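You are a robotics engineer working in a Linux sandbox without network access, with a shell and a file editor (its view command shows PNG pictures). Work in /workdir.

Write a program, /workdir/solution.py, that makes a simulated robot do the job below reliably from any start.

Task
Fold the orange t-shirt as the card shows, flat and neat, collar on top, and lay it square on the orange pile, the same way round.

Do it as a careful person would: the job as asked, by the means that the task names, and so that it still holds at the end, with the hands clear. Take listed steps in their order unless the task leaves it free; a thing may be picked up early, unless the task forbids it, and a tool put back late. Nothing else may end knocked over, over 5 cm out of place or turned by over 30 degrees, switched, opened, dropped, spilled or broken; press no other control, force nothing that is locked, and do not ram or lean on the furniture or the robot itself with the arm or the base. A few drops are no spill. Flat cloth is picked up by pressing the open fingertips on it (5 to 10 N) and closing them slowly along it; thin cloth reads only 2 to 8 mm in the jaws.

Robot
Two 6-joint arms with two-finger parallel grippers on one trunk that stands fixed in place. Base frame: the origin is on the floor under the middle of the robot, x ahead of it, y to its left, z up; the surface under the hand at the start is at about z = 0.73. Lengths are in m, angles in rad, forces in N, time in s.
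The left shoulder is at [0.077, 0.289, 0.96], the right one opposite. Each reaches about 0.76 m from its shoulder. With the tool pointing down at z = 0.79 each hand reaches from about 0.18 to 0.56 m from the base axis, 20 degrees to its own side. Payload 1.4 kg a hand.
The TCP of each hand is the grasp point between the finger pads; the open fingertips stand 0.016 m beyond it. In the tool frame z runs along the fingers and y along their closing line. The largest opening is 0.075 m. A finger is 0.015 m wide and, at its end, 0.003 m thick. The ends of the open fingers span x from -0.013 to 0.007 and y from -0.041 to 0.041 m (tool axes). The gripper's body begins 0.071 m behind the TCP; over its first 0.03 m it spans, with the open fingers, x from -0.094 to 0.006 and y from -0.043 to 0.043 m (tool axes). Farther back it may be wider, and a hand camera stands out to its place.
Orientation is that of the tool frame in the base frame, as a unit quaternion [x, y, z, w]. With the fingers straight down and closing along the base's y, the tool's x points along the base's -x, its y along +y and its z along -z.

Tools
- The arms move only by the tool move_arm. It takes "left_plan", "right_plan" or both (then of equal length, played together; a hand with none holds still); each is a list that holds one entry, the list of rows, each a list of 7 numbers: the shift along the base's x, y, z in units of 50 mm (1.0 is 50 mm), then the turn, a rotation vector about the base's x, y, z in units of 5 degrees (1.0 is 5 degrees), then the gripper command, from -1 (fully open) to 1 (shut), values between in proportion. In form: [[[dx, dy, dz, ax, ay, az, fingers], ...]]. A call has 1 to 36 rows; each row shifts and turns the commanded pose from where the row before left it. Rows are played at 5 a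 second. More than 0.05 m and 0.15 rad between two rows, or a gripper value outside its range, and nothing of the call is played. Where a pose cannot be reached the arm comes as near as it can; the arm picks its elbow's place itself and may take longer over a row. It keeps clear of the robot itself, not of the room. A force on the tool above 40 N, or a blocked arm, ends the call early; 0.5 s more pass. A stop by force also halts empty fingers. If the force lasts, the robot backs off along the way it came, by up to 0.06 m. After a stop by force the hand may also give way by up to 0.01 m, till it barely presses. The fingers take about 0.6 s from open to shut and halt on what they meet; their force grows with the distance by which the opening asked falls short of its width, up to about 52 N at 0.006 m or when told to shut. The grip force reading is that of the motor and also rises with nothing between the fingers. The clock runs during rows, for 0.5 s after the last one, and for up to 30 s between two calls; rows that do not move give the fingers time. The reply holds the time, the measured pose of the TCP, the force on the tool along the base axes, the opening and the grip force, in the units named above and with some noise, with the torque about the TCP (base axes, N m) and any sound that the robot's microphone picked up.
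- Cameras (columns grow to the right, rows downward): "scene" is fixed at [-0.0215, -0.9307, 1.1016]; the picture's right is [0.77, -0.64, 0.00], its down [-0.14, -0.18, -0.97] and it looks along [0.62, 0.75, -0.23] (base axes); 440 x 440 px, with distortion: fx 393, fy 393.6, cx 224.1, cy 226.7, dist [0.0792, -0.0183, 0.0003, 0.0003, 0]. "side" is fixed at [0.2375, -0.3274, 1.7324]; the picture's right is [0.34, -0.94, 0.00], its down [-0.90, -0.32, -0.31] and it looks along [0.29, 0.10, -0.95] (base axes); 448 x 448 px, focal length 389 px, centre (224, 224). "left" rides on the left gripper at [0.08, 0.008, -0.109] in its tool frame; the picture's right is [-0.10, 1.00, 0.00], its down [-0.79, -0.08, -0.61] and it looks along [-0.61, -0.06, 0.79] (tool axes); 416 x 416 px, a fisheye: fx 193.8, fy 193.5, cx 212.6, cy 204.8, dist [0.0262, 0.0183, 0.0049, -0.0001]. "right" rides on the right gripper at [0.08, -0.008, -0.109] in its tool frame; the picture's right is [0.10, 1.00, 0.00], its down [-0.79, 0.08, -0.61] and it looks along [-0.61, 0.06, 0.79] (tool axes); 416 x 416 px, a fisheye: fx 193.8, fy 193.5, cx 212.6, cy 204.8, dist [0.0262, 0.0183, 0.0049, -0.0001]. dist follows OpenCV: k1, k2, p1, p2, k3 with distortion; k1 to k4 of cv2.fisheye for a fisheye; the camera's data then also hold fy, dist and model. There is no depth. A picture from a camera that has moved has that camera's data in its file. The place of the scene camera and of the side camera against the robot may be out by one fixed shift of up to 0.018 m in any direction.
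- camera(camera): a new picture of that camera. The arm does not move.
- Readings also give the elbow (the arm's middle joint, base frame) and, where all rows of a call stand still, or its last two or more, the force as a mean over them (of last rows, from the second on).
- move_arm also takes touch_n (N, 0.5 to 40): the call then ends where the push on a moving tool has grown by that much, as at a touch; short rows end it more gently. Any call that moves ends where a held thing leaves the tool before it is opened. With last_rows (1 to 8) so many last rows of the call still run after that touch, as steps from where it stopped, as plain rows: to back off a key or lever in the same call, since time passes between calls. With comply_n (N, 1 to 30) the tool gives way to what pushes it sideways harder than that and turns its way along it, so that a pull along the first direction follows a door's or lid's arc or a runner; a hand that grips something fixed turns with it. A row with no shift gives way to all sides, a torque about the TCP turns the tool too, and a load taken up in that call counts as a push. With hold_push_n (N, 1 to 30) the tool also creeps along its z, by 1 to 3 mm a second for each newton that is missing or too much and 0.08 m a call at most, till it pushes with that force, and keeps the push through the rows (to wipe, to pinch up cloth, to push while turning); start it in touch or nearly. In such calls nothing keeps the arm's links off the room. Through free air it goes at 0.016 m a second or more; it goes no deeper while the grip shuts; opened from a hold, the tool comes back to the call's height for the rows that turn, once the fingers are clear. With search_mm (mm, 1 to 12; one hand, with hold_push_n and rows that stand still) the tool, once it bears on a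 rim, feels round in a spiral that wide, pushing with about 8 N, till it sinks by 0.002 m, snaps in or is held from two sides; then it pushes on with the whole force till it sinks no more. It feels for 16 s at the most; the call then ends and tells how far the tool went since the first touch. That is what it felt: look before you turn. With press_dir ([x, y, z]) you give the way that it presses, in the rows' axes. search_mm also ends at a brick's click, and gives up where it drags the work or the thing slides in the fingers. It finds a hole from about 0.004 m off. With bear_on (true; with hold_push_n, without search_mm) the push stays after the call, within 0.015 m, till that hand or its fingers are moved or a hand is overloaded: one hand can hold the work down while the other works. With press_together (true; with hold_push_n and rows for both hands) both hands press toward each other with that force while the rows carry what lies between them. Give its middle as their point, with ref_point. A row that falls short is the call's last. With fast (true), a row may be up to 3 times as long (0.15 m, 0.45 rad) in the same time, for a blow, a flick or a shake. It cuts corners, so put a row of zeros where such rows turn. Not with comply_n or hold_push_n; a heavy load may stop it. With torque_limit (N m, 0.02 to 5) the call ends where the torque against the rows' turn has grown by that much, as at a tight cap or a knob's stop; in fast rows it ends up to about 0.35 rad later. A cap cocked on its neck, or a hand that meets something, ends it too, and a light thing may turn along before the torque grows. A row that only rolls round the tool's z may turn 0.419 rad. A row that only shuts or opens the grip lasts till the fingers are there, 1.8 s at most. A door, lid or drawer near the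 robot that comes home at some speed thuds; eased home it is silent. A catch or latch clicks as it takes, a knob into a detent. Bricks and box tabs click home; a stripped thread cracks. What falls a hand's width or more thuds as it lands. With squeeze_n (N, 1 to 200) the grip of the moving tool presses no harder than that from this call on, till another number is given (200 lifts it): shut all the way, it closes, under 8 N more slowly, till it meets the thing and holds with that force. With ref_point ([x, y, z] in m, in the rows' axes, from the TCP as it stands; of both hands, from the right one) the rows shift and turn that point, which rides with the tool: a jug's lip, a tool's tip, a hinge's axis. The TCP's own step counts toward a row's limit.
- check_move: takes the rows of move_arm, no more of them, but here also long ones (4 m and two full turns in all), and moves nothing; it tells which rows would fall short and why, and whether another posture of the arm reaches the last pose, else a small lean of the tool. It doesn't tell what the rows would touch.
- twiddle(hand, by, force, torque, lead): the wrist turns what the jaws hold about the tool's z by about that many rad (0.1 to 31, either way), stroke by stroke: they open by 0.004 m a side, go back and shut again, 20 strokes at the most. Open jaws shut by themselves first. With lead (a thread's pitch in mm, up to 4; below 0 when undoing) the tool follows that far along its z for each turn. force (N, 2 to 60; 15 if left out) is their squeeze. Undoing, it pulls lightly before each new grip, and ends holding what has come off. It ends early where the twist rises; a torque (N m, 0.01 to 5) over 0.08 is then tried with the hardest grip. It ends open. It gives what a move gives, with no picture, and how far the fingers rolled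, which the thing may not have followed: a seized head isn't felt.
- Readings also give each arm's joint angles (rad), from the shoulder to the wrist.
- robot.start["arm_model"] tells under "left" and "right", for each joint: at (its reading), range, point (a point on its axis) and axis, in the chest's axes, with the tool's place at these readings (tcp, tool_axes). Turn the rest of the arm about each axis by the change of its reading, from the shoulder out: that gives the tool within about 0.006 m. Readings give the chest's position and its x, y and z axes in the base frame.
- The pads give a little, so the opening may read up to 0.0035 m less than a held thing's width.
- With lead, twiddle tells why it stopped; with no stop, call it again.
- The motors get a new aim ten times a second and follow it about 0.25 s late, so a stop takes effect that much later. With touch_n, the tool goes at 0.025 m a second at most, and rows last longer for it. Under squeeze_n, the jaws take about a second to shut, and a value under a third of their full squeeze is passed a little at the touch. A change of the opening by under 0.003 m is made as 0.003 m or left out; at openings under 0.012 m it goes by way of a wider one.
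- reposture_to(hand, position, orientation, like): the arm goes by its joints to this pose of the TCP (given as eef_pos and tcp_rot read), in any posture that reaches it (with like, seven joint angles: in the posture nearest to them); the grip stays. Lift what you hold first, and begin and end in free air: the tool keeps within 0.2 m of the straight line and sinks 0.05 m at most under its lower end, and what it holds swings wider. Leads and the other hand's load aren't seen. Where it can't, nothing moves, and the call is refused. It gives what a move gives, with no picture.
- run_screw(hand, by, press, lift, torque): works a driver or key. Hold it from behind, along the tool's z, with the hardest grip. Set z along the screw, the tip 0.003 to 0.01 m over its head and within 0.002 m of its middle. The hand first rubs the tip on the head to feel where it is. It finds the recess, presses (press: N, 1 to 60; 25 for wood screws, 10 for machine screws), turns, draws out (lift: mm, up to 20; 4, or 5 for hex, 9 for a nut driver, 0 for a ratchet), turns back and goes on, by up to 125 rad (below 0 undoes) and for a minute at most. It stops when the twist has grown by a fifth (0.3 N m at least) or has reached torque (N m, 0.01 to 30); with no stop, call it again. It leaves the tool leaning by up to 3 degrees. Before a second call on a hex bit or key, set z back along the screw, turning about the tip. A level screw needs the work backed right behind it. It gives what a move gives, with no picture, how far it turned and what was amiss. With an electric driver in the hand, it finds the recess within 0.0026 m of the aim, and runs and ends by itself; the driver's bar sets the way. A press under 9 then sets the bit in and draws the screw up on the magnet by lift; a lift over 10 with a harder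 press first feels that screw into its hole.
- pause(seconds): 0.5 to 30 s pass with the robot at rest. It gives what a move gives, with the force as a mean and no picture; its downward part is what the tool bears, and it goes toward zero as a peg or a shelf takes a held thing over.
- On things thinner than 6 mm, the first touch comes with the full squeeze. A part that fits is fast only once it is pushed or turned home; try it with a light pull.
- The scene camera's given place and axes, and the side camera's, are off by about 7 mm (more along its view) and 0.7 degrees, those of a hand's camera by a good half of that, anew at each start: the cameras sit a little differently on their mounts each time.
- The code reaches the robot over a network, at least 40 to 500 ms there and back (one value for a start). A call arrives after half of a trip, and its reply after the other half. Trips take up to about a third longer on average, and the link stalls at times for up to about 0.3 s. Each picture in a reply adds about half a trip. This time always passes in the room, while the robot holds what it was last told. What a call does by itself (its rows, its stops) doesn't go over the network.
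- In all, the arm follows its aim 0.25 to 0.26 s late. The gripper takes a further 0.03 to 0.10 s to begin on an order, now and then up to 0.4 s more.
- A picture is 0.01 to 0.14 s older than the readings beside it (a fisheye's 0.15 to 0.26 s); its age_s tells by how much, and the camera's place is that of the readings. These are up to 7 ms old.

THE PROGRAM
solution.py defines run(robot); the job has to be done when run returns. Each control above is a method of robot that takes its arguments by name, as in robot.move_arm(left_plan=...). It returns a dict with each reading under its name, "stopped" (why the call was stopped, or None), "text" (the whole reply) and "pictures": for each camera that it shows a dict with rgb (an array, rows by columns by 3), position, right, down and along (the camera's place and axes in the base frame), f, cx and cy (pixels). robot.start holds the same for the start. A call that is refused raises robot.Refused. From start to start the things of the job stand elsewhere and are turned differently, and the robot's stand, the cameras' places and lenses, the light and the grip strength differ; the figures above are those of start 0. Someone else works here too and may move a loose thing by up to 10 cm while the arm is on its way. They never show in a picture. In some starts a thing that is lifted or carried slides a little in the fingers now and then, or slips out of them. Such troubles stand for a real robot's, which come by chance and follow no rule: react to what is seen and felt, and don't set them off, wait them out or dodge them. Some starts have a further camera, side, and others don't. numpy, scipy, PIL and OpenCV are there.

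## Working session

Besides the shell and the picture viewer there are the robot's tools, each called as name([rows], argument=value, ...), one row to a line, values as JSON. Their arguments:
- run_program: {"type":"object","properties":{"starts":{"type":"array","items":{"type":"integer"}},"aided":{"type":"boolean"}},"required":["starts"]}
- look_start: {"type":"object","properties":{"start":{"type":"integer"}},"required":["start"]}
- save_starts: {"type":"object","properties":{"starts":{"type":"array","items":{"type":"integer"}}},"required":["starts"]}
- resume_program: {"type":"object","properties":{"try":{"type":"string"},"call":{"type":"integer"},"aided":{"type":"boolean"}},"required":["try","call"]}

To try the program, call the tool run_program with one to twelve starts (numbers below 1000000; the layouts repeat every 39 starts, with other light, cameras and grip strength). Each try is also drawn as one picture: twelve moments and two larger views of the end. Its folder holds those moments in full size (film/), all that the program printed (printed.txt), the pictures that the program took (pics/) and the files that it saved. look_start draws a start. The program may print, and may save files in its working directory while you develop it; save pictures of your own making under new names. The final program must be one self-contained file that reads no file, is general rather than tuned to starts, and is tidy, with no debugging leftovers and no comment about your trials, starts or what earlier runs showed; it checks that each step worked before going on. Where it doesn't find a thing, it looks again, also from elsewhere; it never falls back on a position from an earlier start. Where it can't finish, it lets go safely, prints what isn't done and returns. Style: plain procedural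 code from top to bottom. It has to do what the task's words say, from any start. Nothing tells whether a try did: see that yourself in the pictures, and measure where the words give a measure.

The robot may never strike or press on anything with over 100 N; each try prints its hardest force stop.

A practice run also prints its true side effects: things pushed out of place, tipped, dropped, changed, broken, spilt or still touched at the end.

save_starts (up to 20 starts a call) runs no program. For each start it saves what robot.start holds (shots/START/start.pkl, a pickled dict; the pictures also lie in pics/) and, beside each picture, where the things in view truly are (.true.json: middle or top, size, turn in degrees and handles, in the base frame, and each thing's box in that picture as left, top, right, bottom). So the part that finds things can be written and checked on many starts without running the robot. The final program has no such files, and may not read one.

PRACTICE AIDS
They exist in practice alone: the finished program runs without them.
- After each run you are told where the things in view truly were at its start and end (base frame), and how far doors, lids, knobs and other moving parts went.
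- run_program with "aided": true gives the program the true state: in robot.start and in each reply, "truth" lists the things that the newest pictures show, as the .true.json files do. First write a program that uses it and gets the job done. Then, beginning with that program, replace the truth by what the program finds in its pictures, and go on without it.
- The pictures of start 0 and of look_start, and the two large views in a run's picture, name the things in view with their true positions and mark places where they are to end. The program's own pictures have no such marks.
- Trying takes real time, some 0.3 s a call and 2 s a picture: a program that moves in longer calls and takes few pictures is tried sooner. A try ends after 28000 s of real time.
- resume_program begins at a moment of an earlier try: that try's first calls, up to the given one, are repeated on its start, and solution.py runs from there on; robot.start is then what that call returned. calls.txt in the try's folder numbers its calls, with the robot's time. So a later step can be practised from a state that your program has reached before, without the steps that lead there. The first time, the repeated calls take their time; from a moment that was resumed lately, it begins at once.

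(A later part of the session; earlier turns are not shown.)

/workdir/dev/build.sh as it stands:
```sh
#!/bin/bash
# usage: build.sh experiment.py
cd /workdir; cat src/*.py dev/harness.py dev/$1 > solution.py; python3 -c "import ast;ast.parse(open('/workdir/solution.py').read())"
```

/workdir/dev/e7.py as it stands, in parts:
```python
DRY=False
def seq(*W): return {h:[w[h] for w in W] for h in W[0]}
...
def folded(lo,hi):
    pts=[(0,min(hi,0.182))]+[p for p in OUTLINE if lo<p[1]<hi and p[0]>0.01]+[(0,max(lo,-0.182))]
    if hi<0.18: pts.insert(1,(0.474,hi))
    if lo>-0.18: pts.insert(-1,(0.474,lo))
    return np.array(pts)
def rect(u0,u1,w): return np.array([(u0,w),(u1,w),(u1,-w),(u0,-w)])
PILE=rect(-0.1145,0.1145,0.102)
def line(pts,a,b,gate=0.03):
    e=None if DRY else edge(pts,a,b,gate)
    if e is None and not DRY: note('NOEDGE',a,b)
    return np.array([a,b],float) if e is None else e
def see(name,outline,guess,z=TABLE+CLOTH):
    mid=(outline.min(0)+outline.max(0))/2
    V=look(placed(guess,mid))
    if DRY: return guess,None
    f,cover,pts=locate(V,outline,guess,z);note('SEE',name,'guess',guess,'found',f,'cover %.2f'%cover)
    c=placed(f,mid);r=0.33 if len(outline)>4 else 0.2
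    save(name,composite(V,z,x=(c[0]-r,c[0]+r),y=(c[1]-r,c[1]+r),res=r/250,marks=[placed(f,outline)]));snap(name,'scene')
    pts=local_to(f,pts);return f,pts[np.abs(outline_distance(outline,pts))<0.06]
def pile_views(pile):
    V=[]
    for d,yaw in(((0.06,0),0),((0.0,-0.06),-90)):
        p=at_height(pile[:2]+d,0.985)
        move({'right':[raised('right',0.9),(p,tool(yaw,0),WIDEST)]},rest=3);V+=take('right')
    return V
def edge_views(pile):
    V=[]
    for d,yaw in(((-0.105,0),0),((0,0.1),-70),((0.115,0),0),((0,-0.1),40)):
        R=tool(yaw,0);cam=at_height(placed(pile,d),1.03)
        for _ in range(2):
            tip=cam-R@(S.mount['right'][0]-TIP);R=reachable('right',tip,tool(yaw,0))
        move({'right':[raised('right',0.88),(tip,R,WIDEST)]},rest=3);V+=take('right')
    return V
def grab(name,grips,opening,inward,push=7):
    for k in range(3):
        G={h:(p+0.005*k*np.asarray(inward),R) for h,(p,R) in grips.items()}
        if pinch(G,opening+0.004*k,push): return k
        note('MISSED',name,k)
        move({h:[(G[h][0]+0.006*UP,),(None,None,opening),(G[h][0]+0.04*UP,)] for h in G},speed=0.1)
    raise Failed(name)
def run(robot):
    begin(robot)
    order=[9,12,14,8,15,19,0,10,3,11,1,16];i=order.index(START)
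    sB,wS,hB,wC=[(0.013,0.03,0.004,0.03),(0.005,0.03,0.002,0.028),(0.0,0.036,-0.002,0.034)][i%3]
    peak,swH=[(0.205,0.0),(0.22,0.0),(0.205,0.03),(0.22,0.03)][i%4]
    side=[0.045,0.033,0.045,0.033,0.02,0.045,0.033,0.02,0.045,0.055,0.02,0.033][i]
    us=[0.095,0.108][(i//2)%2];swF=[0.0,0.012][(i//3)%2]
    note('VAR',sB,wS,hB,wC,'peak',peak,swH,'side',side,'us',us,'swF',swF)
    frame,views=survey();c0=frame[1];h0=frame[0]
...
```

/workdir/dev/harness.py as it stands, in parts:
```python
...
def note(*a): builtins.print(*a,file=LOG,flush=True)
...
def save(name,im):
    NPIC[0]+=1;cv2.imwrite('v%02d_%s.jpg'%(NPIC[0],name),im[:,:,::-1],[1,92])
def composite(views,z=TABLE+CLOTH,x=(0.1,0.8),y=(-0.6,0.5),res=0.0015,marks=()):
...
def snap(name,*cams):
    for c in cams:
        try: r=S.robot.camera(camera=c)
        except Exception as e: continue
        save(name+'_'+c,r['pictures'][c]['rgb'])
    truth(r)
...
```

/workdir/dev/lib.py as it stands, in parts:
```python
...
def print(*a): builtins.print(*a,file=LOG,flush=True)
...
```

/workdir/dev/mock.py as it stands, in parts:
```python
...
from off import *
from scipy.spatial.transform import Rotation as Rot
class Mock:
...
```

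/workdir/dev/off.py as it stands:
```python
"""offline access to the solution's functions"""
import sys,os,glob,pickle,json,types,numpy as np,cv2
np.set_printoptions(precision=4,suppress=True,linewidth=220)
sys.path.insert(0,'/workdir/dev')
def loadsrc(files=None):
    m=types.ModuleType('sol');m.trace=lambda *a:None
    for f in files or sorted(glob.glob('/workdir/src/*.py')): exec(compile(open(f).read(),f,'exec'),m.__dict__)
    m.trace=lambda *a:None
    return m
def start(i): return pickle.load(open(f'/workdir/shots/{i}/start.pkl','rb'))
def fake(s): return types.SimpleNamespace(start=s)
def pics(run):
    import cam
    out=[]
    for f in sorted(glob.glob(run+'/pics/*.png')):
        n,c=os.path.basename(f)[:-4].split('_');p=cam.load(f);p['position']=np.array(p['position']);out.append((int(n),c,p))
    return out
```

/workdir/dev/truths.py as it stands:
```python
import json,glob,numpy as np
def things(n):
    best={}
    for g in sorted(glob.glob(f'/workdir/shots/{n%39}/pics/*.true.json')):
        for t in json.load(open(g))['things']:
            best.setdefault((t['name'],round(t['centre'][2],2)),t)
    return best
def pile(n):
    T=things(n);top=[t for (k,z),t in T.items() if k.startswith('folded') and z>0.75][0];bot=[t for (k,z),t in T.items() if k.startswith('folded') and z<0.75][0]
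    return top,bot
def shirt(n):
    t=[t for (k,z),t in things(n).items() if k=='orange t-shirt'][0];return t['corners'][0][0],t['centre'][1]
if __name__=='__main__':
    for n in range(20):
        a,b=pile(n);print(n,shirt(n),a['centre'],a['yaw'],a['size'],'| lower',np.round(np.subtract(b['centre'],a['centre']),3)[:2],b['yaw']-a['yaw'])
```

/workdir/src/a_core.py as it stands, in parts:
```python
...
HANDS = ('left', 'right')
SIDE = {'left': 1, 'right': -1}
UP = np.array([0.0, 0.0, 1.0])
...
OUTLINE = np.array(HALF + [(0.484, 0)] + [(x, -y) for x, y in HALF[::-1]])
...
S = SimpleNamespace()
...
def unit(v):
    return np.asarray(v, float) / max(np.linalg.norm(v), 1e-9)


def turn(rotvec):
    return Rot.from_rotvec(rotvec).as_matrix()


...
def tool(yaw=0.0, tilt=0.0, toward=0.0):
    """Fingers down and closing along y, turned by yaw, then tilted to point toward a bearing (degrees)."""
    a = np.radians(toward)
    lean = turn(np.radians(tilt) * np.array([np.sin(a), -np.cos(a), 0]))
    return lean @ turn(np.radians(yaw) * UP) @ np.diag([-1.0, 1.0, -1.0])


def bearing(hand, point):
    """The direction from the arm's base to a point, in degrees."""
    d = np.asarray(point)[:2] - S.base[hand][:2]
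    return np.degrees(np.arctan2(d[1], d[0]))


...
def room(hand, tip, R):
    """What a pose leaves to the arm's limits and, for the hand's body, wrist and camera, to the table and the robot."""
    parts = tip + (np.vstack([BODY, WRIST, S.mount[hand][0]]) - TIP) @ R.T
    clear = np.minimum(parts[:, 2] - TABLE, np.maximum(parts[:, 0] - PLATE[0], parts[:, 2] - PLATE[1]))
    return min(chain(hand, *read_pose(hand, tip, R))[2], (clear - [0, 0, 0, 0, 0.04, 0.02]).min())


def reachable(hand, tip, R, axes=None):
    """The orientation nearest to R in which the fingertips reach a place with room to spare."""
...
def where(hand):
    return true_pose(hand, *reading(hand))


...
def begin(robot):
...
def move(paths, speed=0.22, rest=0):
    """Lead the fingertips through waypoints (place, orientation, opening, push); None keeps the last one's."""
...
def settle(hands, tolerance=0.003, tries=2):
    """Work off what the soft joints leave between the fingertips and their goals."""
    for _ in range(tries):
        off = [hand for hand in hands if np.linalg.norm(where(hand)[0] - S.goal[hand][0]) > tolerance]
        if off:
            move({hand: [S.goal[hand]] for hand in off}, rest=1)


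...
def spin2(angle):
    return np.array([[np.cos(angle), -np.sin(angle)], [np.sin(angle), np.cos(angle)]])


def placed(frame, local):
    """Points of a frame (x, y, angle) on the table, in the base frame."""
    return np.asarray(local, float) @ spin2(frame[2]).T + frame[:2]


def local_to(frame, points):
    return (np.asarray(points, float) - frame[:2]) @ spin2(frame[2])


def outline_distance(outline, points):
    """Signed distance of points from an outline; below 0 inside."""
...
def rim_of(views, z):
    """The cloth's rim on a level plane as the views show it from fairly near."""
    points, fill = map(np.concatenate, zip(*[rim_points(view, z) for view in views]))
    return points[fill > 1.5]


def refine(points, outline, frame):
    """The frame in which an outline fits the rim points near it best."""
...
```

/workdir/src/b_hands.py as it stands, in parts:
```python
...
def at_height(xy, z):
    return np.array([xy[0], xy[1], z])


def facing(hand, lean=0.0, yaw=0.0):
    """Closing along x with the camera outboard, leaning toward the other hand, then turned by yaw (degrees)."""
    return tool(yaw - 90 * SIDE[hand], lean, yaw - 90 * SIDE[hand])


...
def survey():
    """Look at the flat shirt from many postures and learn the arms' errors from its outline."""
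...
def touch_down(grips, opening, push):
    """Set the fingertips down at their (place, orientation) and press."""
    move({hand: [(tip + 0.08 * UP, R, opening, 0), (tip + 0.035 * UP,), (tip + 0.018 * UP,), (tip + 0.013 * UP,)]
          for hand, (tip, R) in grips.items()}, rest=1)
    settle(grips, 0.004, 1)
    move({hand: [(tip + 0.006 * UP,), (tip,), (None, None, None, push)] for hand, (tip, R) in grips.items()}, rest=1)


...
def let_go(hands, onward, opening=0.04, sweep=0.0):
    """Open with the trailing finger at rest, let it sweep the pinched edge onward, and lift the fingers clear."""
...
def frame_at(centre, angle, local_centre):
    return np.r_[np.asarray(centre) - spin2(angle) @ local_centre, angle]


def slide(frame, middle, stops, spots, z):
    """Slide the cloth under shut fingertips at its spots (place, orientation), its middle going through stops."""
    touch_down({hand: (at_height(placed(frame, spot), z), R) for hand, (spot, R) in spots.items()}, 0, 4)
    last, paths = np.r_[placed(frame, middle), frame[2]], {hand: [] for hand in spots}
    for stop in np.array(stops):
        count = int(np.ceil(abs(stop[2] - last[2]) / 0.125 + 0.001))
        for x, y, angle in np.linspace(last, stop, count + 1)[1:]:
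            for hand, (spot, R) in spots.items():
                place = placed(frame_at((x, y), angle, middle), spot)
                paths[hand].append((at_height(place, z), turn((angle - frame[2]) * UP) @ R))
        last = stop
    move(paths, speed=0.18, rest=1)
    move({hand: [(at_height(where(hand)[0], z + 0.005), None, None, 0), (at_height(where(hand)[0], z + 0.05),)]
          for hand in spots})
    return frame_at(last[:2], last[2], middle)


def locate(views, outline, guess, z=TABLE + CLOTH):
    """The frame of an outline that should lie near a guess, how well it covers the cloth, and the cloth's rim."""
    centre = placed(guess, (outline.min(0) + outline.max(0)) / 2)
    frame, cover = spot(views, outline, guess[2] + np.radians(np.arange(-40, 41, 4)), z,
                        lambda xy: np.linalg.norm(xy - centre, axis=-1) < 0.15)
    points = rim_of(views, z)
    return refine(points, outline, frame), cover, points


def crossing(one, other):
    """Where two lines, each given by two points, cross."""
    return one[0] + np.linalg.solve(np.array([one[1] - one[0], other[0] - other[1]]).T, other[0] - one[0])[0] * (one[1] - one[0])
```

```bash
cd /workdir && cat > /tmp/r.py <<'E'
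import sys;sys.path.insert(0,'/workdir/dev')
from off import *
import truths
m=loadsrc();m.begin(fake(start(0)))
for h in m.HANDS: m.S.error[h]=m.ERROR_MEAN
for n in range(20):
    t=truths.pile(n)[0];T=np.r_[t['centre'][:2],np.radians(t['yaw']+90)];a=t['yaw']+90;o=[]
    for u,v,z in((0.07,0.082,0.795),(0.105,0.09,0.79)):
        p=m.at_height(m.placed(T,[u,v]),z);b=m.bearing('left',p)+90-a
        o.append('d %.3f b %2.0f'%(np.linalg.norm(p[:2]-m.S.base['left'][:2]),b))
        for dy in(0,15,30):
            r=[(m.room('left',p,m.facing('left',l,a+dy)),l) for l in range(40,90,3)]
            ok=[l for x,l in r if x>0.012];o.append('%6.3f@%d/%s'%(*max(r),ok[0] if ok else '--'))
        o.append('|')
    print(n,*o)
E
python3 /tmp/r.py
```

```text
0 d 0.724 b 27  0.015@70/70  0.023@67/61  0.025@64/61 | d 0.734 b 30  0.003@70/--  0.017@67/67  0.018@67/64 |
1 d 0.730 b  6  0.023@67/64  0.023@67/64  0.015@70/70 | d 0.726 b  8  0.021@64/61  0.022@64/61  0.016@67/67 |
2 d 0.626 b 24  0.061@52/40  0.069@49/40  0.069@49/40 | d 0.634 b 28  0.056@52/40  0.062@49/40  0.064@49/40 |
3 d 0.619 b 44  0.049@55/43  0.061@52/40  0.069@49/40 | d 0.638 b 47  0.033@61/52  0.048@55/43  0.056@49/40 |
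4 d 0.715 b 45 -0.003@76/--  0.015@70/67  0.027@64/61 | d 0.735 b 48 -0.024@82/--  0.002@73/--  0.013@67/67 |
5 d 0.653 b 21  0.053@55/43  0.057@52/43  0.055@52/43 | d 0.659 b 24  0.047@55/46  0.050@52/43  0.051@52/43 |
6 d 0.726 b 39  0.000@76/--  0.015@70/67  0.023@67/61 | d 0.743 b 41 -0.016@79/--  0.003@73/--  0.011@67/-- |
7 d 0.684 b 35  0.030@64/58  0.038@61/52  0.046@58/49 | d 0.698 b 38  0.017@67/67  0.029@61/58  0.033@61/52 |
8 d 0.669 b 20  0.046@58/46  0.053@55/46  0.050@55/46 | d 0.674 b 23  0.041@58/49  0.047@55/46  0.047@55/46 |
9 d 0.731 b 18  0.017@67/67  0.023@67/64  0.022@67/64 | d 0.735 b 21  0.010@70/--  0.018@67/64  0.018@67/64 |
10 d 0.782 b 21 -0.014@82/-- -0.007@79/-- -0.007@79/-- | d 0.788 b 24 -0.024@82/-- -0.012@79/-- -0.012@79/-- |
11 d 0.684 b 28  0.035@61/55  0.043@58/49  0.046@58/49 | d 0.694 b 31  0.025@64/58  0.033@61/52  0.038@58/52 |
12 d 0.673 b 28  0.038@61/52  0.046@58/46  0.049@55/46 | d 0.683 b 31  0.031@61/55  0.041@58/49  0.041@58/49 |
13 d 0.678 b 19  0.044@58/49  0.046@58/49  0.046@58/49 | d 0.683 b 22  0.036@58/52  0.041@58/49  0.041@58/49 |
14 d 0.668 b 13  0.049@55/46  0.053@55/46  0.046@58/46 | d 0.670 b 16  0.045@55/46  0.048@55/46  0.047@55/46 |
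15 d 0.665 b 24  0.046@58/49  0.053@55/46  0.053@55/46 | d 0.673 b 27  0.039@58/52  0.046@55/46  0.048@55/46 |
16 d 0.751 b 32 -0.007@76/--  0.008@73/--  0.013@70/70 | d 0.764 b 34 -0.019@82/-- -0.004@73/--  0.003@73/-- |
17 d 0.733 b 28  0.008@70/--  0.020@67/64  0.023@67/64 | d 0.742 b 30 -0.000@73/--  0.010@70/--  0.015@67/67 |
18 d 0.723 b 25  0.016@67/67  0.023@64/61  0.025@64/61 | d 0.732 b 27  0.009@70/--  0.018@67/64  0.018@64/64 |
19 d 0.717 b 31  0.015@70/70  0.025@64/61  0.030@64/58 | d 0.729 b 34  0.003@73/--  0.018@67/67  0.020@64/61 |
```

```bash
cd /workdir && python3 - <<'E'
s=open('src/b_hands.py').read()
old=s[s.index('def slide('):s.index('def locate(')]
new='''def slide(frame, middle, stops, spots, z, lean=0.0):
    """Slide the cloth under shut fingertips at its spots (place, orientation), its middle going through stops."""
    def pose(hand, at):
        spot, R = spots[hand]
        inward = turn([-SIDE[hand] * np.radians(lean), 0, 0])
        return at_height(placed(at, spot), z), inward @ turn((at[2] - frame[2]) * UP) @ R

    touch_down({hand: pose(hand, frame) for hand in spots}, 0, 4)
    last, frames = np.r_[placed(frame, middle), frame[2]], []
    for stop in np.array(stops):
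        count = int(np.ceil(abs(stop[2] - last[2]) / 0.125 + 0.001))
        frames += [frame_at((x, y), angle, middle) for x, y, angle in np.linspace(last, stop, count + 1)[1:]]
        last = stop
    move({hand: [pose(hand, at) for at in frames] for hand in spots}, speed=0.18, rest=1)
    move({hand: [(at_height(where(hand)[0], z + 0.005), None, None, 0), (at_height(where(hand)[0], z + 0.05),)]
          for hand in spots})
    return frames[-1]


'''
open('src/b_hands.py','w').write(s.replace(old,new))
s=open('dev/e7.py').read()
head=s[:s.index('def run(robot)')]
run='''def far_hold(tip,angle):
    options=sorted([(l+0.5*more,l,more) for l in range(42,81,3) for more in(10,20,30)])
    return max([facing('left',l,angle+more) for _,l,more in options],key=lambda R:min(room('left',tip,R),0.02))
def run(robot):
    begin(robot)
    order=[9,12,14,8,15,19,0,10,3,11,1,16];i=order.index(START)
    mode='F' if START in(9,14,3,1) else 'O';j=[s for s in order if (s in(9,14,3,1))==(mode=='F')].index(START)
    xe=[0.695,0.68][i%2]
    HW=0.1015 if mode=='O' else [0.093,0.097][j%2];vA=-(HW+0.008)
    swH,eH=[(0.03,-0.014),(0.045,-0.018),(0.03,-0.006)][i%3]
    if mode=='O': inset,w=[(-0.01,0.05),(0.003,0.05),(0.003,0.04),(-0.005,0.06)][j%4];swF=[0.0,0.02][j//4];side=0.021
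    else: inset,w=-0.015,0.05;swF=0;side=[0.012,0.018][j//2]
    note('VAR',mode,'xe',xe,'HW',HW,'hem',swH,eH,'final',inset,w,swF,side)
    frame,views=survey();c0=frame[1];h0=frame[0]
    if DRY: pile=DRYPILE
    else:
        pile,cover=spot(views,PILE,np.radians(np.arange(-44,45,4)),0.76,lambda xy:outline_distance(OUTLINE,local_to(frame,xy.reshape(-1,2))).reshape(xy.shape[:2])>0.08);note('pile0',pile,cover)
    q=-np.pi/2;yc=min(c0+0.095,0.18)
    g=slide(frame,(0.25,0),[(0.47,c0+0.085,q*0.3),(0.475,c0+0.09,q*0.7),(0.475,yc,q-0.07)],{'left':((0.11,0.14),tool(0)),'right':((0.39,-0.15),tool(90))},0.733)
    f,pts=see('turned',OUTLINE,g)
    uh=crossing(line(pts,(0,-0.16),(0,0.0),0.02),np.array([(0,vA),(1,vA)]))[0];us_=crossing(line(pts,(0.486,-0.078),(0.451,-0.169),0.02),np.array([(0,vA),(1,vA)]))[0]
    grab('A',{h:(at_height(placed(f,[u,vA]),0.733),facing(h)) for h,u in(('left',uh+0.012),('right',us_-0.014))},0.04,(0,0,0))
    yy=np.linalg.norm((where('left')[0]-where('right')[0])[:2])/2+0.003;xp=placed(f,[0.25,vA])[0]
    def wp(x,z,tilt,*r): return {h:((x,yc+0.013+s*yy,z),tool(-s*90,tilt),*r) for h,s in SIDE.items()}
    move(seq(wp(xp,0.79,0,0,0),wp(xp+0.02,0.95,10),wp(0.33,1.09,28),wp(0.29,1.14,33),wp(0.27,1.15,35),wp(0.262,1.15,35)),speed=0.18,rest=11)
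    move(seq(wp(0.275,1.135,33),wp(0.355,1.085,25),wp(0.52,0.935,17),wp(xe-0.05,0.81,30),wp(xe-0.005,0.757,38),wp(xe,0.75,39)),speed=0.2)
    move({h:[(S.goal[h][0]+z*UP,None,0.03,0) for z in(0.0005,0.001,0.0015,0.002,0.07)] for h in HANDS},speed=0.18)
    f,pts=see('flipped',folded(-1,HW+0.002),frame_at((xe+0.015-HW,yc),q,(0.25,0)))
    A=line(pts,(0.04,HW),(0.42,HW));B=line(pts,(0.02,-0.182),(0.26,-0.182),0.04);Hm=line(pts,(0,-0.16),(0,0.08));Nk=line(pts,(0.485,-0.03),(0.485,0.03),0.025)
    if DRY: tip=np.array([0.383,-0.285])
    else:
        near=pts[np.linalg.norm(pts-[0.37,-0.27],axis=1)<0.07];sc=near@[0.236,-0.972];tip=near[sc>sc.max()-0.003].mean(0)
    corner=crossing(B,Hm);note('foldA',A.ravel(),'sideB',B.ravel(),'hem',Hm.ravel(),'tip',tip,'neck',Nk.ravel())
    wB=0.034
    P={'left':corner+[0.013,0.0+wB/2],'right':tip+[-0.005,0.002+wB/2]}
    out=at_height(spin2(f[2])@[0,1],0)
    k=grab('B',{h:(at_height(placed(f,P[h]),0.733),facing(h,0,np.degrees(f[2]-q))) for h in HANDS},wB,out)
    P={h:local_to(f,where(h)[0][:2]) for h in HANDS};wB+=0.004*k
    flat={'left':P['left'],'right':P['right']+np.clip(np.array([Nk[:,0].mean()-0.101,-0.279])-tip,[-0.015,-0.008],[0.015,0.008])}
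    Lb={h:crossing(A,np.array([(P[h][0],0),(P[h][0],1)]))[1]-2*HW-0.002 for h in HANDS}
    R0={h:S.goal[h][1] for h in HANDS};tilt={'left':25,'right':37};top={'left':0.747,'right':0.753}
    def pt(h,a,b,z0,t):
        r=Lb[h]-flat[h][1]-wB/2
        return at_height(placed(f,[flat[h][0],Lb[h]+a*r+b[0]]),z0+b[1]*r),turn(np.radians(-t*tilt[h])*np.cross(UP,out))@R0[h]
    move({h:[(at_height(placed(f,P[h]+[0,0.004]),0.754),None,0,0),pt(h,-0.6,(-0.004,0.42),0.742,0),pt(h,0,(0.004,0.92),0.74,0.2),pt(h,0.55,(-0.002,0.5),0.75,0.6),pt(h,1,(-0.014,0),top[h]+0.006,1),pt(h,1,(-0.012,0),top[h],1)] for h in HANDS},speed=0.14,rest=1)
    let_go(HANDS,out,0.05,0.045);O=folded(-HW,HW)
    f,pts=see('sides',O,f,0.737)
    note('edges',line(pts,(0.04,HW),(0.44,HW)).ravel(),line(pts,(0.04,-HW),(0.44,-HW)).ravel())
    cF=np.clip(c0-0.01,-0.02,0.06)
    g=slide(f,(0.25,0),[(0.49,(yc+cF)/2+0.01,q/2),(0.485,cF,0.05)],{'left':((0.07,0.0),tool(-90)),'right':((0.42,-0.06),tool(0))},0.736,20)
    f,pts=see('strip',O,g,0.737)
    El,Er,Hm,Nk=line(pts,(0.02,HW),(0.44,HW)),line(pts,(0.02,-HW),(0.44,-HW)),line(pts,(0,-0.08),(0,0.08)),line(pts,(0.485,-0.03),(0.485,0.03),0.02)
    note('strip',El.ravel(),Er.ravel(),Hm.ravel(),Nk.ravel())
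    yaw=np.degrees(f[2]);C={'left':crossing(El,Hm),'right':crossing(Er,Hm)};neck=Nk[:,0].mean();wH=0.036
    out=at_height(spin2(f[2])@[1,0],0)
    k=grab('H',{h:(at_height(placed(f,C[h]+[0.002+wH/2,-s*0.017]),0.736),facing(h,33,yaw)) for h,s in SIDE.items()},wH,out,6)
    G={h:local_to(f,where(h)[0][:2]) for h in HANDS}
    half=np.linalg.norm(G['left']-G['right'])/2+0.003;v0=(G['left'][1]+G['right'][1])/2;v1=(El[1,1]+Er[1,1])/2
    fold=neck-(0.227 if mode=='O' else 0.222);off=(C['left'][1]+C['right'][1])/2-v0
    def wp(a,b,k,z,tilt,*r):
        o={}
        for h,s in SIDE.items():
            free=fold-0.007-G[h][0]-wH/2
            o[h]=(at_height(placed(f,[fold+a*free+b,v0+(a+1)/2*(v1-off-v0)+s*half]),z+k*free),turn(np.radians(-tilt)*np.array([0,1,0]))@facing(h,33,yaw),*r)
        return o
    move(seq(wp(-0.93,-0.015,0.12,0.745,0,0,0),wp(-0.5,-0.005,0.55,0.74,0),wp(-0.05,0,1,0.731,3),wp(0.1,0,1,0.731,6),wp(0.55,0,0.55,0.745,22),wp(1,eH,0,0.768,45)),speed=0.17,rest=1)
    snap('Hdown','scene')
    let_go(HANDS,out,0.04,swH)
    O=rect(0,0.236,HW+0.002)
    def packet(name,g):
        f,pts=see(name,O,g,0.741)
        E=[line(pts,O[i]*.85+O[(i+1)%4]*.15,O[i]*.15+O[(i+1)%4]*.85) for i in range(4)];note(name,np.round(E,3).tolist());return f,E,pts
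    note('neck before',placed(f,[neck,v1]),'fold',placed(f,[fold,v1]))
    f,E,pts=packet('packet',np.r_[placed(f,[fold,v1]),f[2]])
    yP=max(pile[1]+0.30,-0.06);mid=(0.115,0);a0=f[2];c=placed(f,mid);xP=0.365 if mode=='F' else 0.395
    def spots(f,first):
        out={}
        for h,s in SIDE.items():
            d=spin2(np.radians(first))@[0,s*(HW-0.011)];out[h]=(local_to(f,placed(f,mid)+d),facing(h,25,first-15))
        return out
    f=slide(f,mid,[(0.44,(c[1]+yP)/2,a0-0.15),(xP+0.015,yP,a0-np.radians(87))],spots(f,43),0.74)
    f=slide(f,mid,[(xP,yP,np.radians(-174))],spots(f,43),0.74)
    f,E,pts=packet('round',f)
    al=np.degrees(f[2])%360-180
    move({'left':[((0.36,0.25,0.95),facing('left',25,al))]})
    V=pile_views(pile)
    if not DRY:
        pile=refine(rim_of(V,0.76),PILE,pile);note('PILE',pile,np.degrees(pile[2])-90)
    def hold(h,a,l=40): return facing('left',l,a) if h=='left' else tool(a-90,16,a+90)
    T=pile.copy();aT=np.degrees(T[2]);ahead=at_height(spin2(T[2])@[1,0],0)
    def wp(fr,u,z,l=40,v=0): return {h:(at_height(placed(fr,[u,v+s*half]),z),hold(h,np.degrees(fr[2]),l),0,0) for h,s in SIDE.items()}
    if mode=='F':
        C={'left':crossing(E[2],E[3]),'right':crossing(E[0],E[3])};along=unit(C['right']-C['left'])
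        move({'right':[(at_height(placed(f,C['right']),0.93),hold('right',al))]})
        grab('F',{h:(at_height(placed(f,C[h]+[inset+w/2,0]+s*side*along),0.738),hold(h,al)) for h,s in SIDE.items()},w,at_height(spin2(f[2])@[1,0],0),8)
        half=np.linalg.norm((where('left')[0]-where('right')[0])[:2])/2+0.003
        F=np.r_[(where('left')[0]+where('right')[0])[:2]/2,np.radians(al)]
        off=local_to(f,F[:2])[1]-(C['left'][1]+C['right'][1])/2
        us=0.1;ue=-0.089;zt=1.002
        while room('left',wp(T,us,zt,60,-off)['left'][0],reachable('left',*wp(T,us,zt,60,-off)['left'][:2]))<0.006: T[1]+=0.003
        note('SHIFT',T[1]-pile[1],'half',half,'off',off)
        M=(F+np.r_[placed(T,[us,0]),T[2]])/2
        def lay(t,k,l): return wp(T,us+t*(ue-us),0.798+k*(zt-0.798),l,-off)
        move(seq(wp(F,-0.01,0.80),wp(F,-0.04,0.90),wp(F,-0.06,0.99,45),wp(F,-0.06,zt+0.035,50),
                 wp(M,-0.01,zt+0.035,55),wp(T,us,zt+0.035,60,-off+0.03),wp(T,us+0.004,zt+0.032,60,-off+0.008),wp(T,us+0.004,zt+0.03,60,-off)),speed=0.15,rest=2);snap('carry','scene')
        move(seq(lay(0.0,1,60),lay(0.27,0.82,60),lay(0.62,0.5,55),lay(0.88,0.2,50),lay(1,0,45)),speed=0.12,rest=1);snap('laid','scene')
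        let_go(HANDS,-ahead,0.04,swF)
    else:
        V={'left':crossing(E[2],np.array([(0.17,0),(0.17,1)]))[1],'right':crossing(E[0],np.array([(0.17,0),(0.17,1)]))[1]};vm=(V['left']+V['right'])/2
        vL=HW-side;ue=0.118-0.003-(inset+w)+0.002;us=-0.116
        def end(): return at_height(placed(T,[ue,vL]),0.797)
        while room('left',end(),far_hold(end(),aT))<0.006 and vL>0.06: vL-=0.003
        while room('left',end(),far_hold(end(),aT))<0.006: T[1]+=0.002
        C={}
        for h,v in(('left',vm-vL),('right',vm+HW-side)):
            near=np.zeros((0,2)) if DRY else pts[(np.abs(pts[:,1]-v)<0.008)&(pts[:,0]>0.2)]
            C[h]=np.array([np.median(near[:,0]) if len(near) else 0.232,v])
        note('CORNERS',C,'vL',vL,'SHIFT',T[1]-pile[1])
        inward=at_height(spin2(f[2])@[-1,0],0);dip=turn(np.radians(-6 if inset<0 else 0)*np.cross(UP,inward))
        move({'right':[(at_height(placed(f,C['right']),0.93),hold('right',al))]})
        grab('O',{h:(at_height(placed(f,C[h]-[inset+w/2,0]),0.737),dip@hold(h,al)) for h in HANDS},w,inward,8)
        half=np.linalg.norm((where('left')[0]-where('right')[0])[:2])/2+0.002
        F=np.r_[(where('left')[0]+where('right')[0])[:2]/2,np.radians(al)]
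        off=local_to(f,F[:2])[1]-vm;zt=0.972
        note('half',half,'off',off)
        M=(F+np.r_[placed(T,[us,0]),T[2]])/2
        def lay(t,k,tilt):
            W=wp(T,us+t*(ue-us),0.797+k*(zt-0.797),60,-off)
            if t>0.5: W['left']=(W['left'][0],far_hold(end(),aT),0,0)
            W['right']=(W['right'][0],turn(np.radians(-tilt)*np.cross(UP,ahead))@W['right'][1],0,0);return W
        move(seq(wp(F,0.01,0.80),wp(F,0.04,0.88),wp(F,0.09,0.95,45),wp(F,0.09,zt+0.035,50),
                 wp(M,0.03,zt+0.035,55),wp(T,us+0.005,zt+0.035,60,-off+0.03),wp(T,us,zt+0.032,60,-off+0.008),wp(T,us,zt+0.03,60,-off)),speed=0.13,rest=4);snap('carry','scene','right')
        settle(HANDS,0.004,1)
        move(seq(lay(0.0,1,0),lay(0.27,0.82,3),lay(0.62,0.5,10),lay(0.88,0.2,20),lay(1,0,25)),speed=0.12,rest=1);snap('laid','scene')
        let_go(HANDS,unit(ahead+[0,0.3,0]),0.05,swF)
    move({'left':[(where('left')[0]+[0.0 if mode=='O' else 0.05,0.1,0.06],facing('left',55)),((0.36,0.2,0.97),facing('left',25))]})
    V=edge_views(pile)
    if not DRY: save('end',composite(V,0.778,x=(pile[0]-.18,pile[0]+.18),y=(pile[1]-.18,pile[1]+.18),res=0.0008,marks=[placed(pile,rect(-0.122,0.122,0.1075))]));snap('end','scene')
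'''
open('dev/e8.py','w').write(head+run)
s=open('dev/mock.py').read()
s=s.replace("from scipy","import gap as GAP\nfrom scipy",1)
s=s.replace("        for h in m.HANDS:\n            if h+'_plan' not in k: continue","""        A=dict(s.aim);gm=(9,)
        for i in range(len(list(k.values())[0][0])):
            for h in m.HANDS:
                if h+'_plan' in k: r=k[h+'_plan'][0][i];A[h]=A[h][0]+np.array(r[:3])*.05,m.turn(np.radians(r[3:6])*5)@A[h][1]
            g=GAP.gap(m,A);g=(g[0]-(0.04 if 'fore' in g or 'upper' in g else 0),)+g[1:];gm=min(gm,g)
        if gm[0]<0.02: out.append('GAP %.3f %s %s t=%.0f'%(*gm,s.r['time']))
        for h in m.HANDS:
            if h+'_plan' not in k: continue""")
open('dev/mock.py','w').write(s)
E
dev/build.sh e8.py; python3 dev/mock.py 9 12 14 8 15 19 0 10 3 11 1 16 2>&1 | cut -c1-200
```

```text
start 9 [0.174 0.    0.   ]
  call 40 right to [ 0.6688 -0.0636  0.74  ] room 0.033 camz 0.757 camx 0.665
  call 41 right to [ 0.323 -0.119  0.74 ] room 0.022 camz 0.762 camx 0.212
  call 42 GAP 0.018 rail rail t=116
  call 43 GAP -0.014 rail rail t=118
  call 46 GAP 0.015 rail rail t=125
  call 47 GAP 0.011 rail rail t=129
  call 48 GAP 0.003 rail rail t=130
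  call 55 left to [0.4607 0.0335 0.738 ] room 0.134 camz 0.754 camx 0.420
  call 56 left to [0.4607 0.0335 0.738 ] room 0.137 camz 0.753 camx 0.420
  call 57 left to [0.4318 0.0522 0.7123] room 0.145 camz 0.759 camx 0.412
  time 188 calls 65
start 12 [0.174 0.    0.   ]
  call 40 right to [ 0.6696 -0.07    0.74  ] room 0.034 camz 0.757 camx 0.666
  call 41 right to [ 0.3471 -0.1251  0.74  ] room 0.020 camz 0.764 camx 0.236
  call 43 GAP -0.008 rail rail t=118
  call 47 GAP 0.017 rail rail t=130
  time 189 calls 66
start 14 [0.174 0.    0.   ]
  call 40 right to [ 0.6715 -0.0665  0.74  ] room 0.031 camz 0.757 camx 0.668
  call 41 right to [ 0.3203 -0.1219  0.74  ] room 0.020 camz 0.761 camx 0.209
  call 43 GAP -0.009 rail rail t=118
  call 46 GAP 0.013 rail rail t=125
  call 47 GAP 0.011 rail rail t=129
  call 48 GAP 0.006 rail rail t=131
  call 55 left to [0.4603 0.0375 0.738 ] room 0.136 camz 0.754 camx 0.419
  call 56 left to [0.4603 0.0375 0.738 ] room 0.139 camz 0.753 camx 0.419
  call 57 left to [0.4314 0.056  0.7127] room 0.147 camz 0.760 camx 0.412
  time 190 calls 65
start 8 [0.224 0.05  0.   ]
  call 27 right to [ 0.6578 -0.0114  0.736 ] room 0.018 camz 0.756 camx 0.436
  call 40 right to [ 0.6696 -0.02    0.74  ] room 0.031 camz 0.753 camx 0.665
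  call 41 right to [ 0.3471 -0.1121  0.74  ] room 0.023 camz 0.757 camx 0.236
  call 42 GAP 0.015 rail rail t=117
  call 43 GAP -0.011 rail rail t=118
  call 46 GAP 0.020 rail rail t=125
  call 47 GAP 0.013 rail rail t=130
  call 48 GAP 0.017 rail rail t=131
  time 189 calls 66
start 15 [0.174 0.    0.   ]
  call 40 right to [ 0.6696 -0.07    0.74  ] room 0.034 camz 0.757 camx 0.666
  call 41 right to [ 0.3471 -0.1251  0.74  ] room 0.020 camz 0.764 camx 0.236
  call 43 GAP -0.008 rail rail t=119
  call 47 GAP 0.017 rail rail t=130
  time 190 calls 66
start 19 [0.174 0.    0.   ]
  call 40 right to [ 0.6696 -0.07    0.74  ] room 0.034 camz 0.757 camx 0.667
  call 41 right to [ 0.3471 -0.1251  0.74  ] room 0.020 camz 0.764 camx 0.236
  call 43 GAP -0.008 rail rail t=118
  call 47 GAP 0.017 rail rail t=129
  time 190 calls 66
start 0 [ 0.224 -0.05   0.   ]
  call 40 right to [ 0.6696 -0.08    0.74  ] room 0.025 camz 0.760 camx 0.669
  call 41 right to [ 0.3471 -0.1251  0.74  ] room 0.022 camz 0.764 camx 0.236
  call 43 GAP -0.008 rail rail t=118
  call 47 GAP 0.017 rail rail t=130
  time 191 calls 66
start 10 [ 0.224 -0.1    0.   ]
  call 27 right to [ 0.6578 -0.0714  0.736 ] room 0.018 camz 0.765 camx 0.442
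  call 40 right to [ 0.6696 -0.08    0.74  ] room 0.025 camz 0.760 camx 0.669
  call 41 right to [ 0.3471 -0.1251  0.74  ] room 0.022 camz 0.764 camx 0.236
  call 43 GAP -0.008 rail rail t=118
  call 47 GAP 0.017 rail rail t=130
  call 56 left to [ 0.3003 -0.0101  0.737 ] room 0.192 camz 0.765 camx 0.264
  call 60 left to [ 0.4322 -0.3291  0.797 ] room 0.026 camz 0.763 camx 0.291
  call 61 left to [ 0.4725 -0.3093  0.857 ] room 0.020 camz 0.763 camx 0.374
  time 191 calls 66
start 3 [0.224 0.1   0.   ]
  call 12 left to [0.262  0.4236 1.15  ] room -0.005 camz 0.896 camx 0.376
  call 13 left to [0.695  0.4236 0.75  ] room -0.013 camz 0.841 camx 0.601
  call 22 right to [0.7343 0.0307 0.8309] room 0.012 camz 0.755 camx 0.588
  call 27 right to [0.6578 0.0086 0.736 ] room 0.017 camz 0.745 camx 0.445
  call 40 right to [0.6688 0.0064 0.74  ] room 0.023 camz 0.753 camx 0.663
  call 41 GAP 0.001 rail rail t=117 right to [ 0.323 -0.016  0.74 ] room 0.023 camz 0.756 camx 0.211
  call 42 GAP -0.008 rail rail t=122
  call 43 GAP -0.035 rail rail t=124
  call 46 GAP -0.013 rail rail t=131
  call 47 GAP -0.021 rail rail t=135
  call 48 GAP -0.022 rail rail t=137
  call 55 left to [0.4614 0.1306 0.738 ] room 0.137 camz 0.758 camx 0.422
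  call 56 left to [0.4614 0.1306 0.738 ] room 0.138 camz 0.758 camx 0.422
  call 57 left to [0.4336 0.1433 0.7193] room 0.140 camz 0.764 camx 0.412
  time 192 calls 65
start 11 [0.224 0.1   0.   ]
  call 27 right to [0.6578 0.0086 0.736 ] room 0.017 camz 0.745 camx 0.432
  call 40 right to [ 0.6696 -0.      0.74  ] room 0.025 camz 0.753 camx 0.666
  call 41 GAP 0.018 rail rail t=114 right to [ 0.3471 -0.0831  0.74  ] room 0.029 camz 0.756 camx 0.236
  call 42 GAP 0.009 rail rail t=119
  call 43 GAP -0.015 rail rail t=120
  call 47 GAP 0.011 rail rail t=132
  call 48 GAP 0.006 rail rail t=133
  time 191 calls 66
start 1 [ 0.174 -0.05   0.   ]
  call 40 right to [ 0.6715 -0.0765  0.74  ] room 0.033 camz 0.757 camx 0.668
  call 41 right to [ 0.3203 -0.1219  0.74  ] room 0.022 camz 0.762 camx 0.209
  call 43 GAP -0.009 rail rail t=119
  call 46 GAP 0.013 rail rail t=126
  call 47 GAP 0.008 rail rail t=130
  call 48 GAP 0.004 rail rail t=131
  call 55 left to [0.461  0.0315 0.738 ] room 0.133 camz 0.753 camx 0.420
  call 56 left to [0.461  0.0315 0.738 ] room 0.136 camz 0.753 camx 0.420
  call 57 left to [0.432  0.0504 0.7121] room 0.144 camz 0.759 camx 0.413
  call 60 left to [ 0.2181 -0.3895  0.874 ] room 0.020 camz 0.757 camx 0.191
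  time 191 calls 65
start 16 [ 0.224 -0.05   0.   ]
  call 40 right to [ 0.6696 -0.08    0.74  ] room 0.025 camz 0.760 camx 0.669
  call 41 right to [ 0.3471 -0.1251  0.74  ] room 0.022 camz 0.764 camx 0.236
  call 43 GAP -0.008 rail rail t=118
  call 47 GAP 0.017 rail rail t=129
  call 60 left to [ 0.434  -0.3155  0.797 ] room 0.034 camz 0.763 camx 0.292
  call 61 left to [ 0.4751 -0.2979  0.857 ] room 0.028 camz 0.763 camx 0.373
  time 190 calls 66
```

```bash
cd /workdir && python3 - <<'E'
s=open('src/b_hands.py').read()
s=s.replace('''    move({hand: [(at_height(where(hand)[0], z + 0.005), None, None, 0), (at_height(where(hand)[0], z + 0.05),)]
          for hand in spots})
''','''    tips = {hand: at_height(where(hand)[0], z) for hand in spots}
    move({hand: [(tip + 0.005 * UP, None, None, 0), (tip + 0.04 * UP,), (tip + [0, 0.05 * SIDE[hand], 0.07],)]
          for hand, tip in tips.items()})
''')
open('src/b_hands.py','w').write(s)
s=open('dev/e8.py').read()
s=s.replace("[0,s*(HW-0.011)];out[h]=(local_to(f,placed(f,mid)+d),facing(h,25,first-15))","[0,s*max(HW-0.008,0.088)];out[h]=(local_to(f,placed(f,mid)+d),facing(h,29,first-15))")
open('dev/e8.py','w').write(s)
E
dev/build.sh e8.py; python3 dev/mock.py 9 12 3 11 10 2>&1 | grep -E "GAP|start|time|room -"| cut -c1-200
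```

```text
start 9 [0.174 0.    0.   ]
  call 47 GAP 0.016 rail rail t=131
  time 190 calls 65
start 12 [0.174 0.    0.   ]
  time 190 calls 66
start 3 [0.224 0.1   0.   ]
  call 12 left to [0.262  0.4236 1.15  ] room -0.005 camz 0.896 camx 0.376
  call 13 left to [0.695  0.4236 0.75  ] room -0.013 camz 0.841 camx 0.601
  call 41 GAP 0.020 rail rail t=118 right to [ 0.3189 -0.0203  0.74  ] room 0.020 camz 0.746 camx 0.200
  call 42 GAP 0.012 rail rail t=123
  call 46 GAP -0.002 rail rail t=132
  call 47 GAP -0.011 rail rail t=137
  time 194 calls 65
start 11 [0.224 0.1   0.   ]
  time 193 calls 66
start 10 [ 0.224 -0.1    0.   ]
  time 192 calls 66
```

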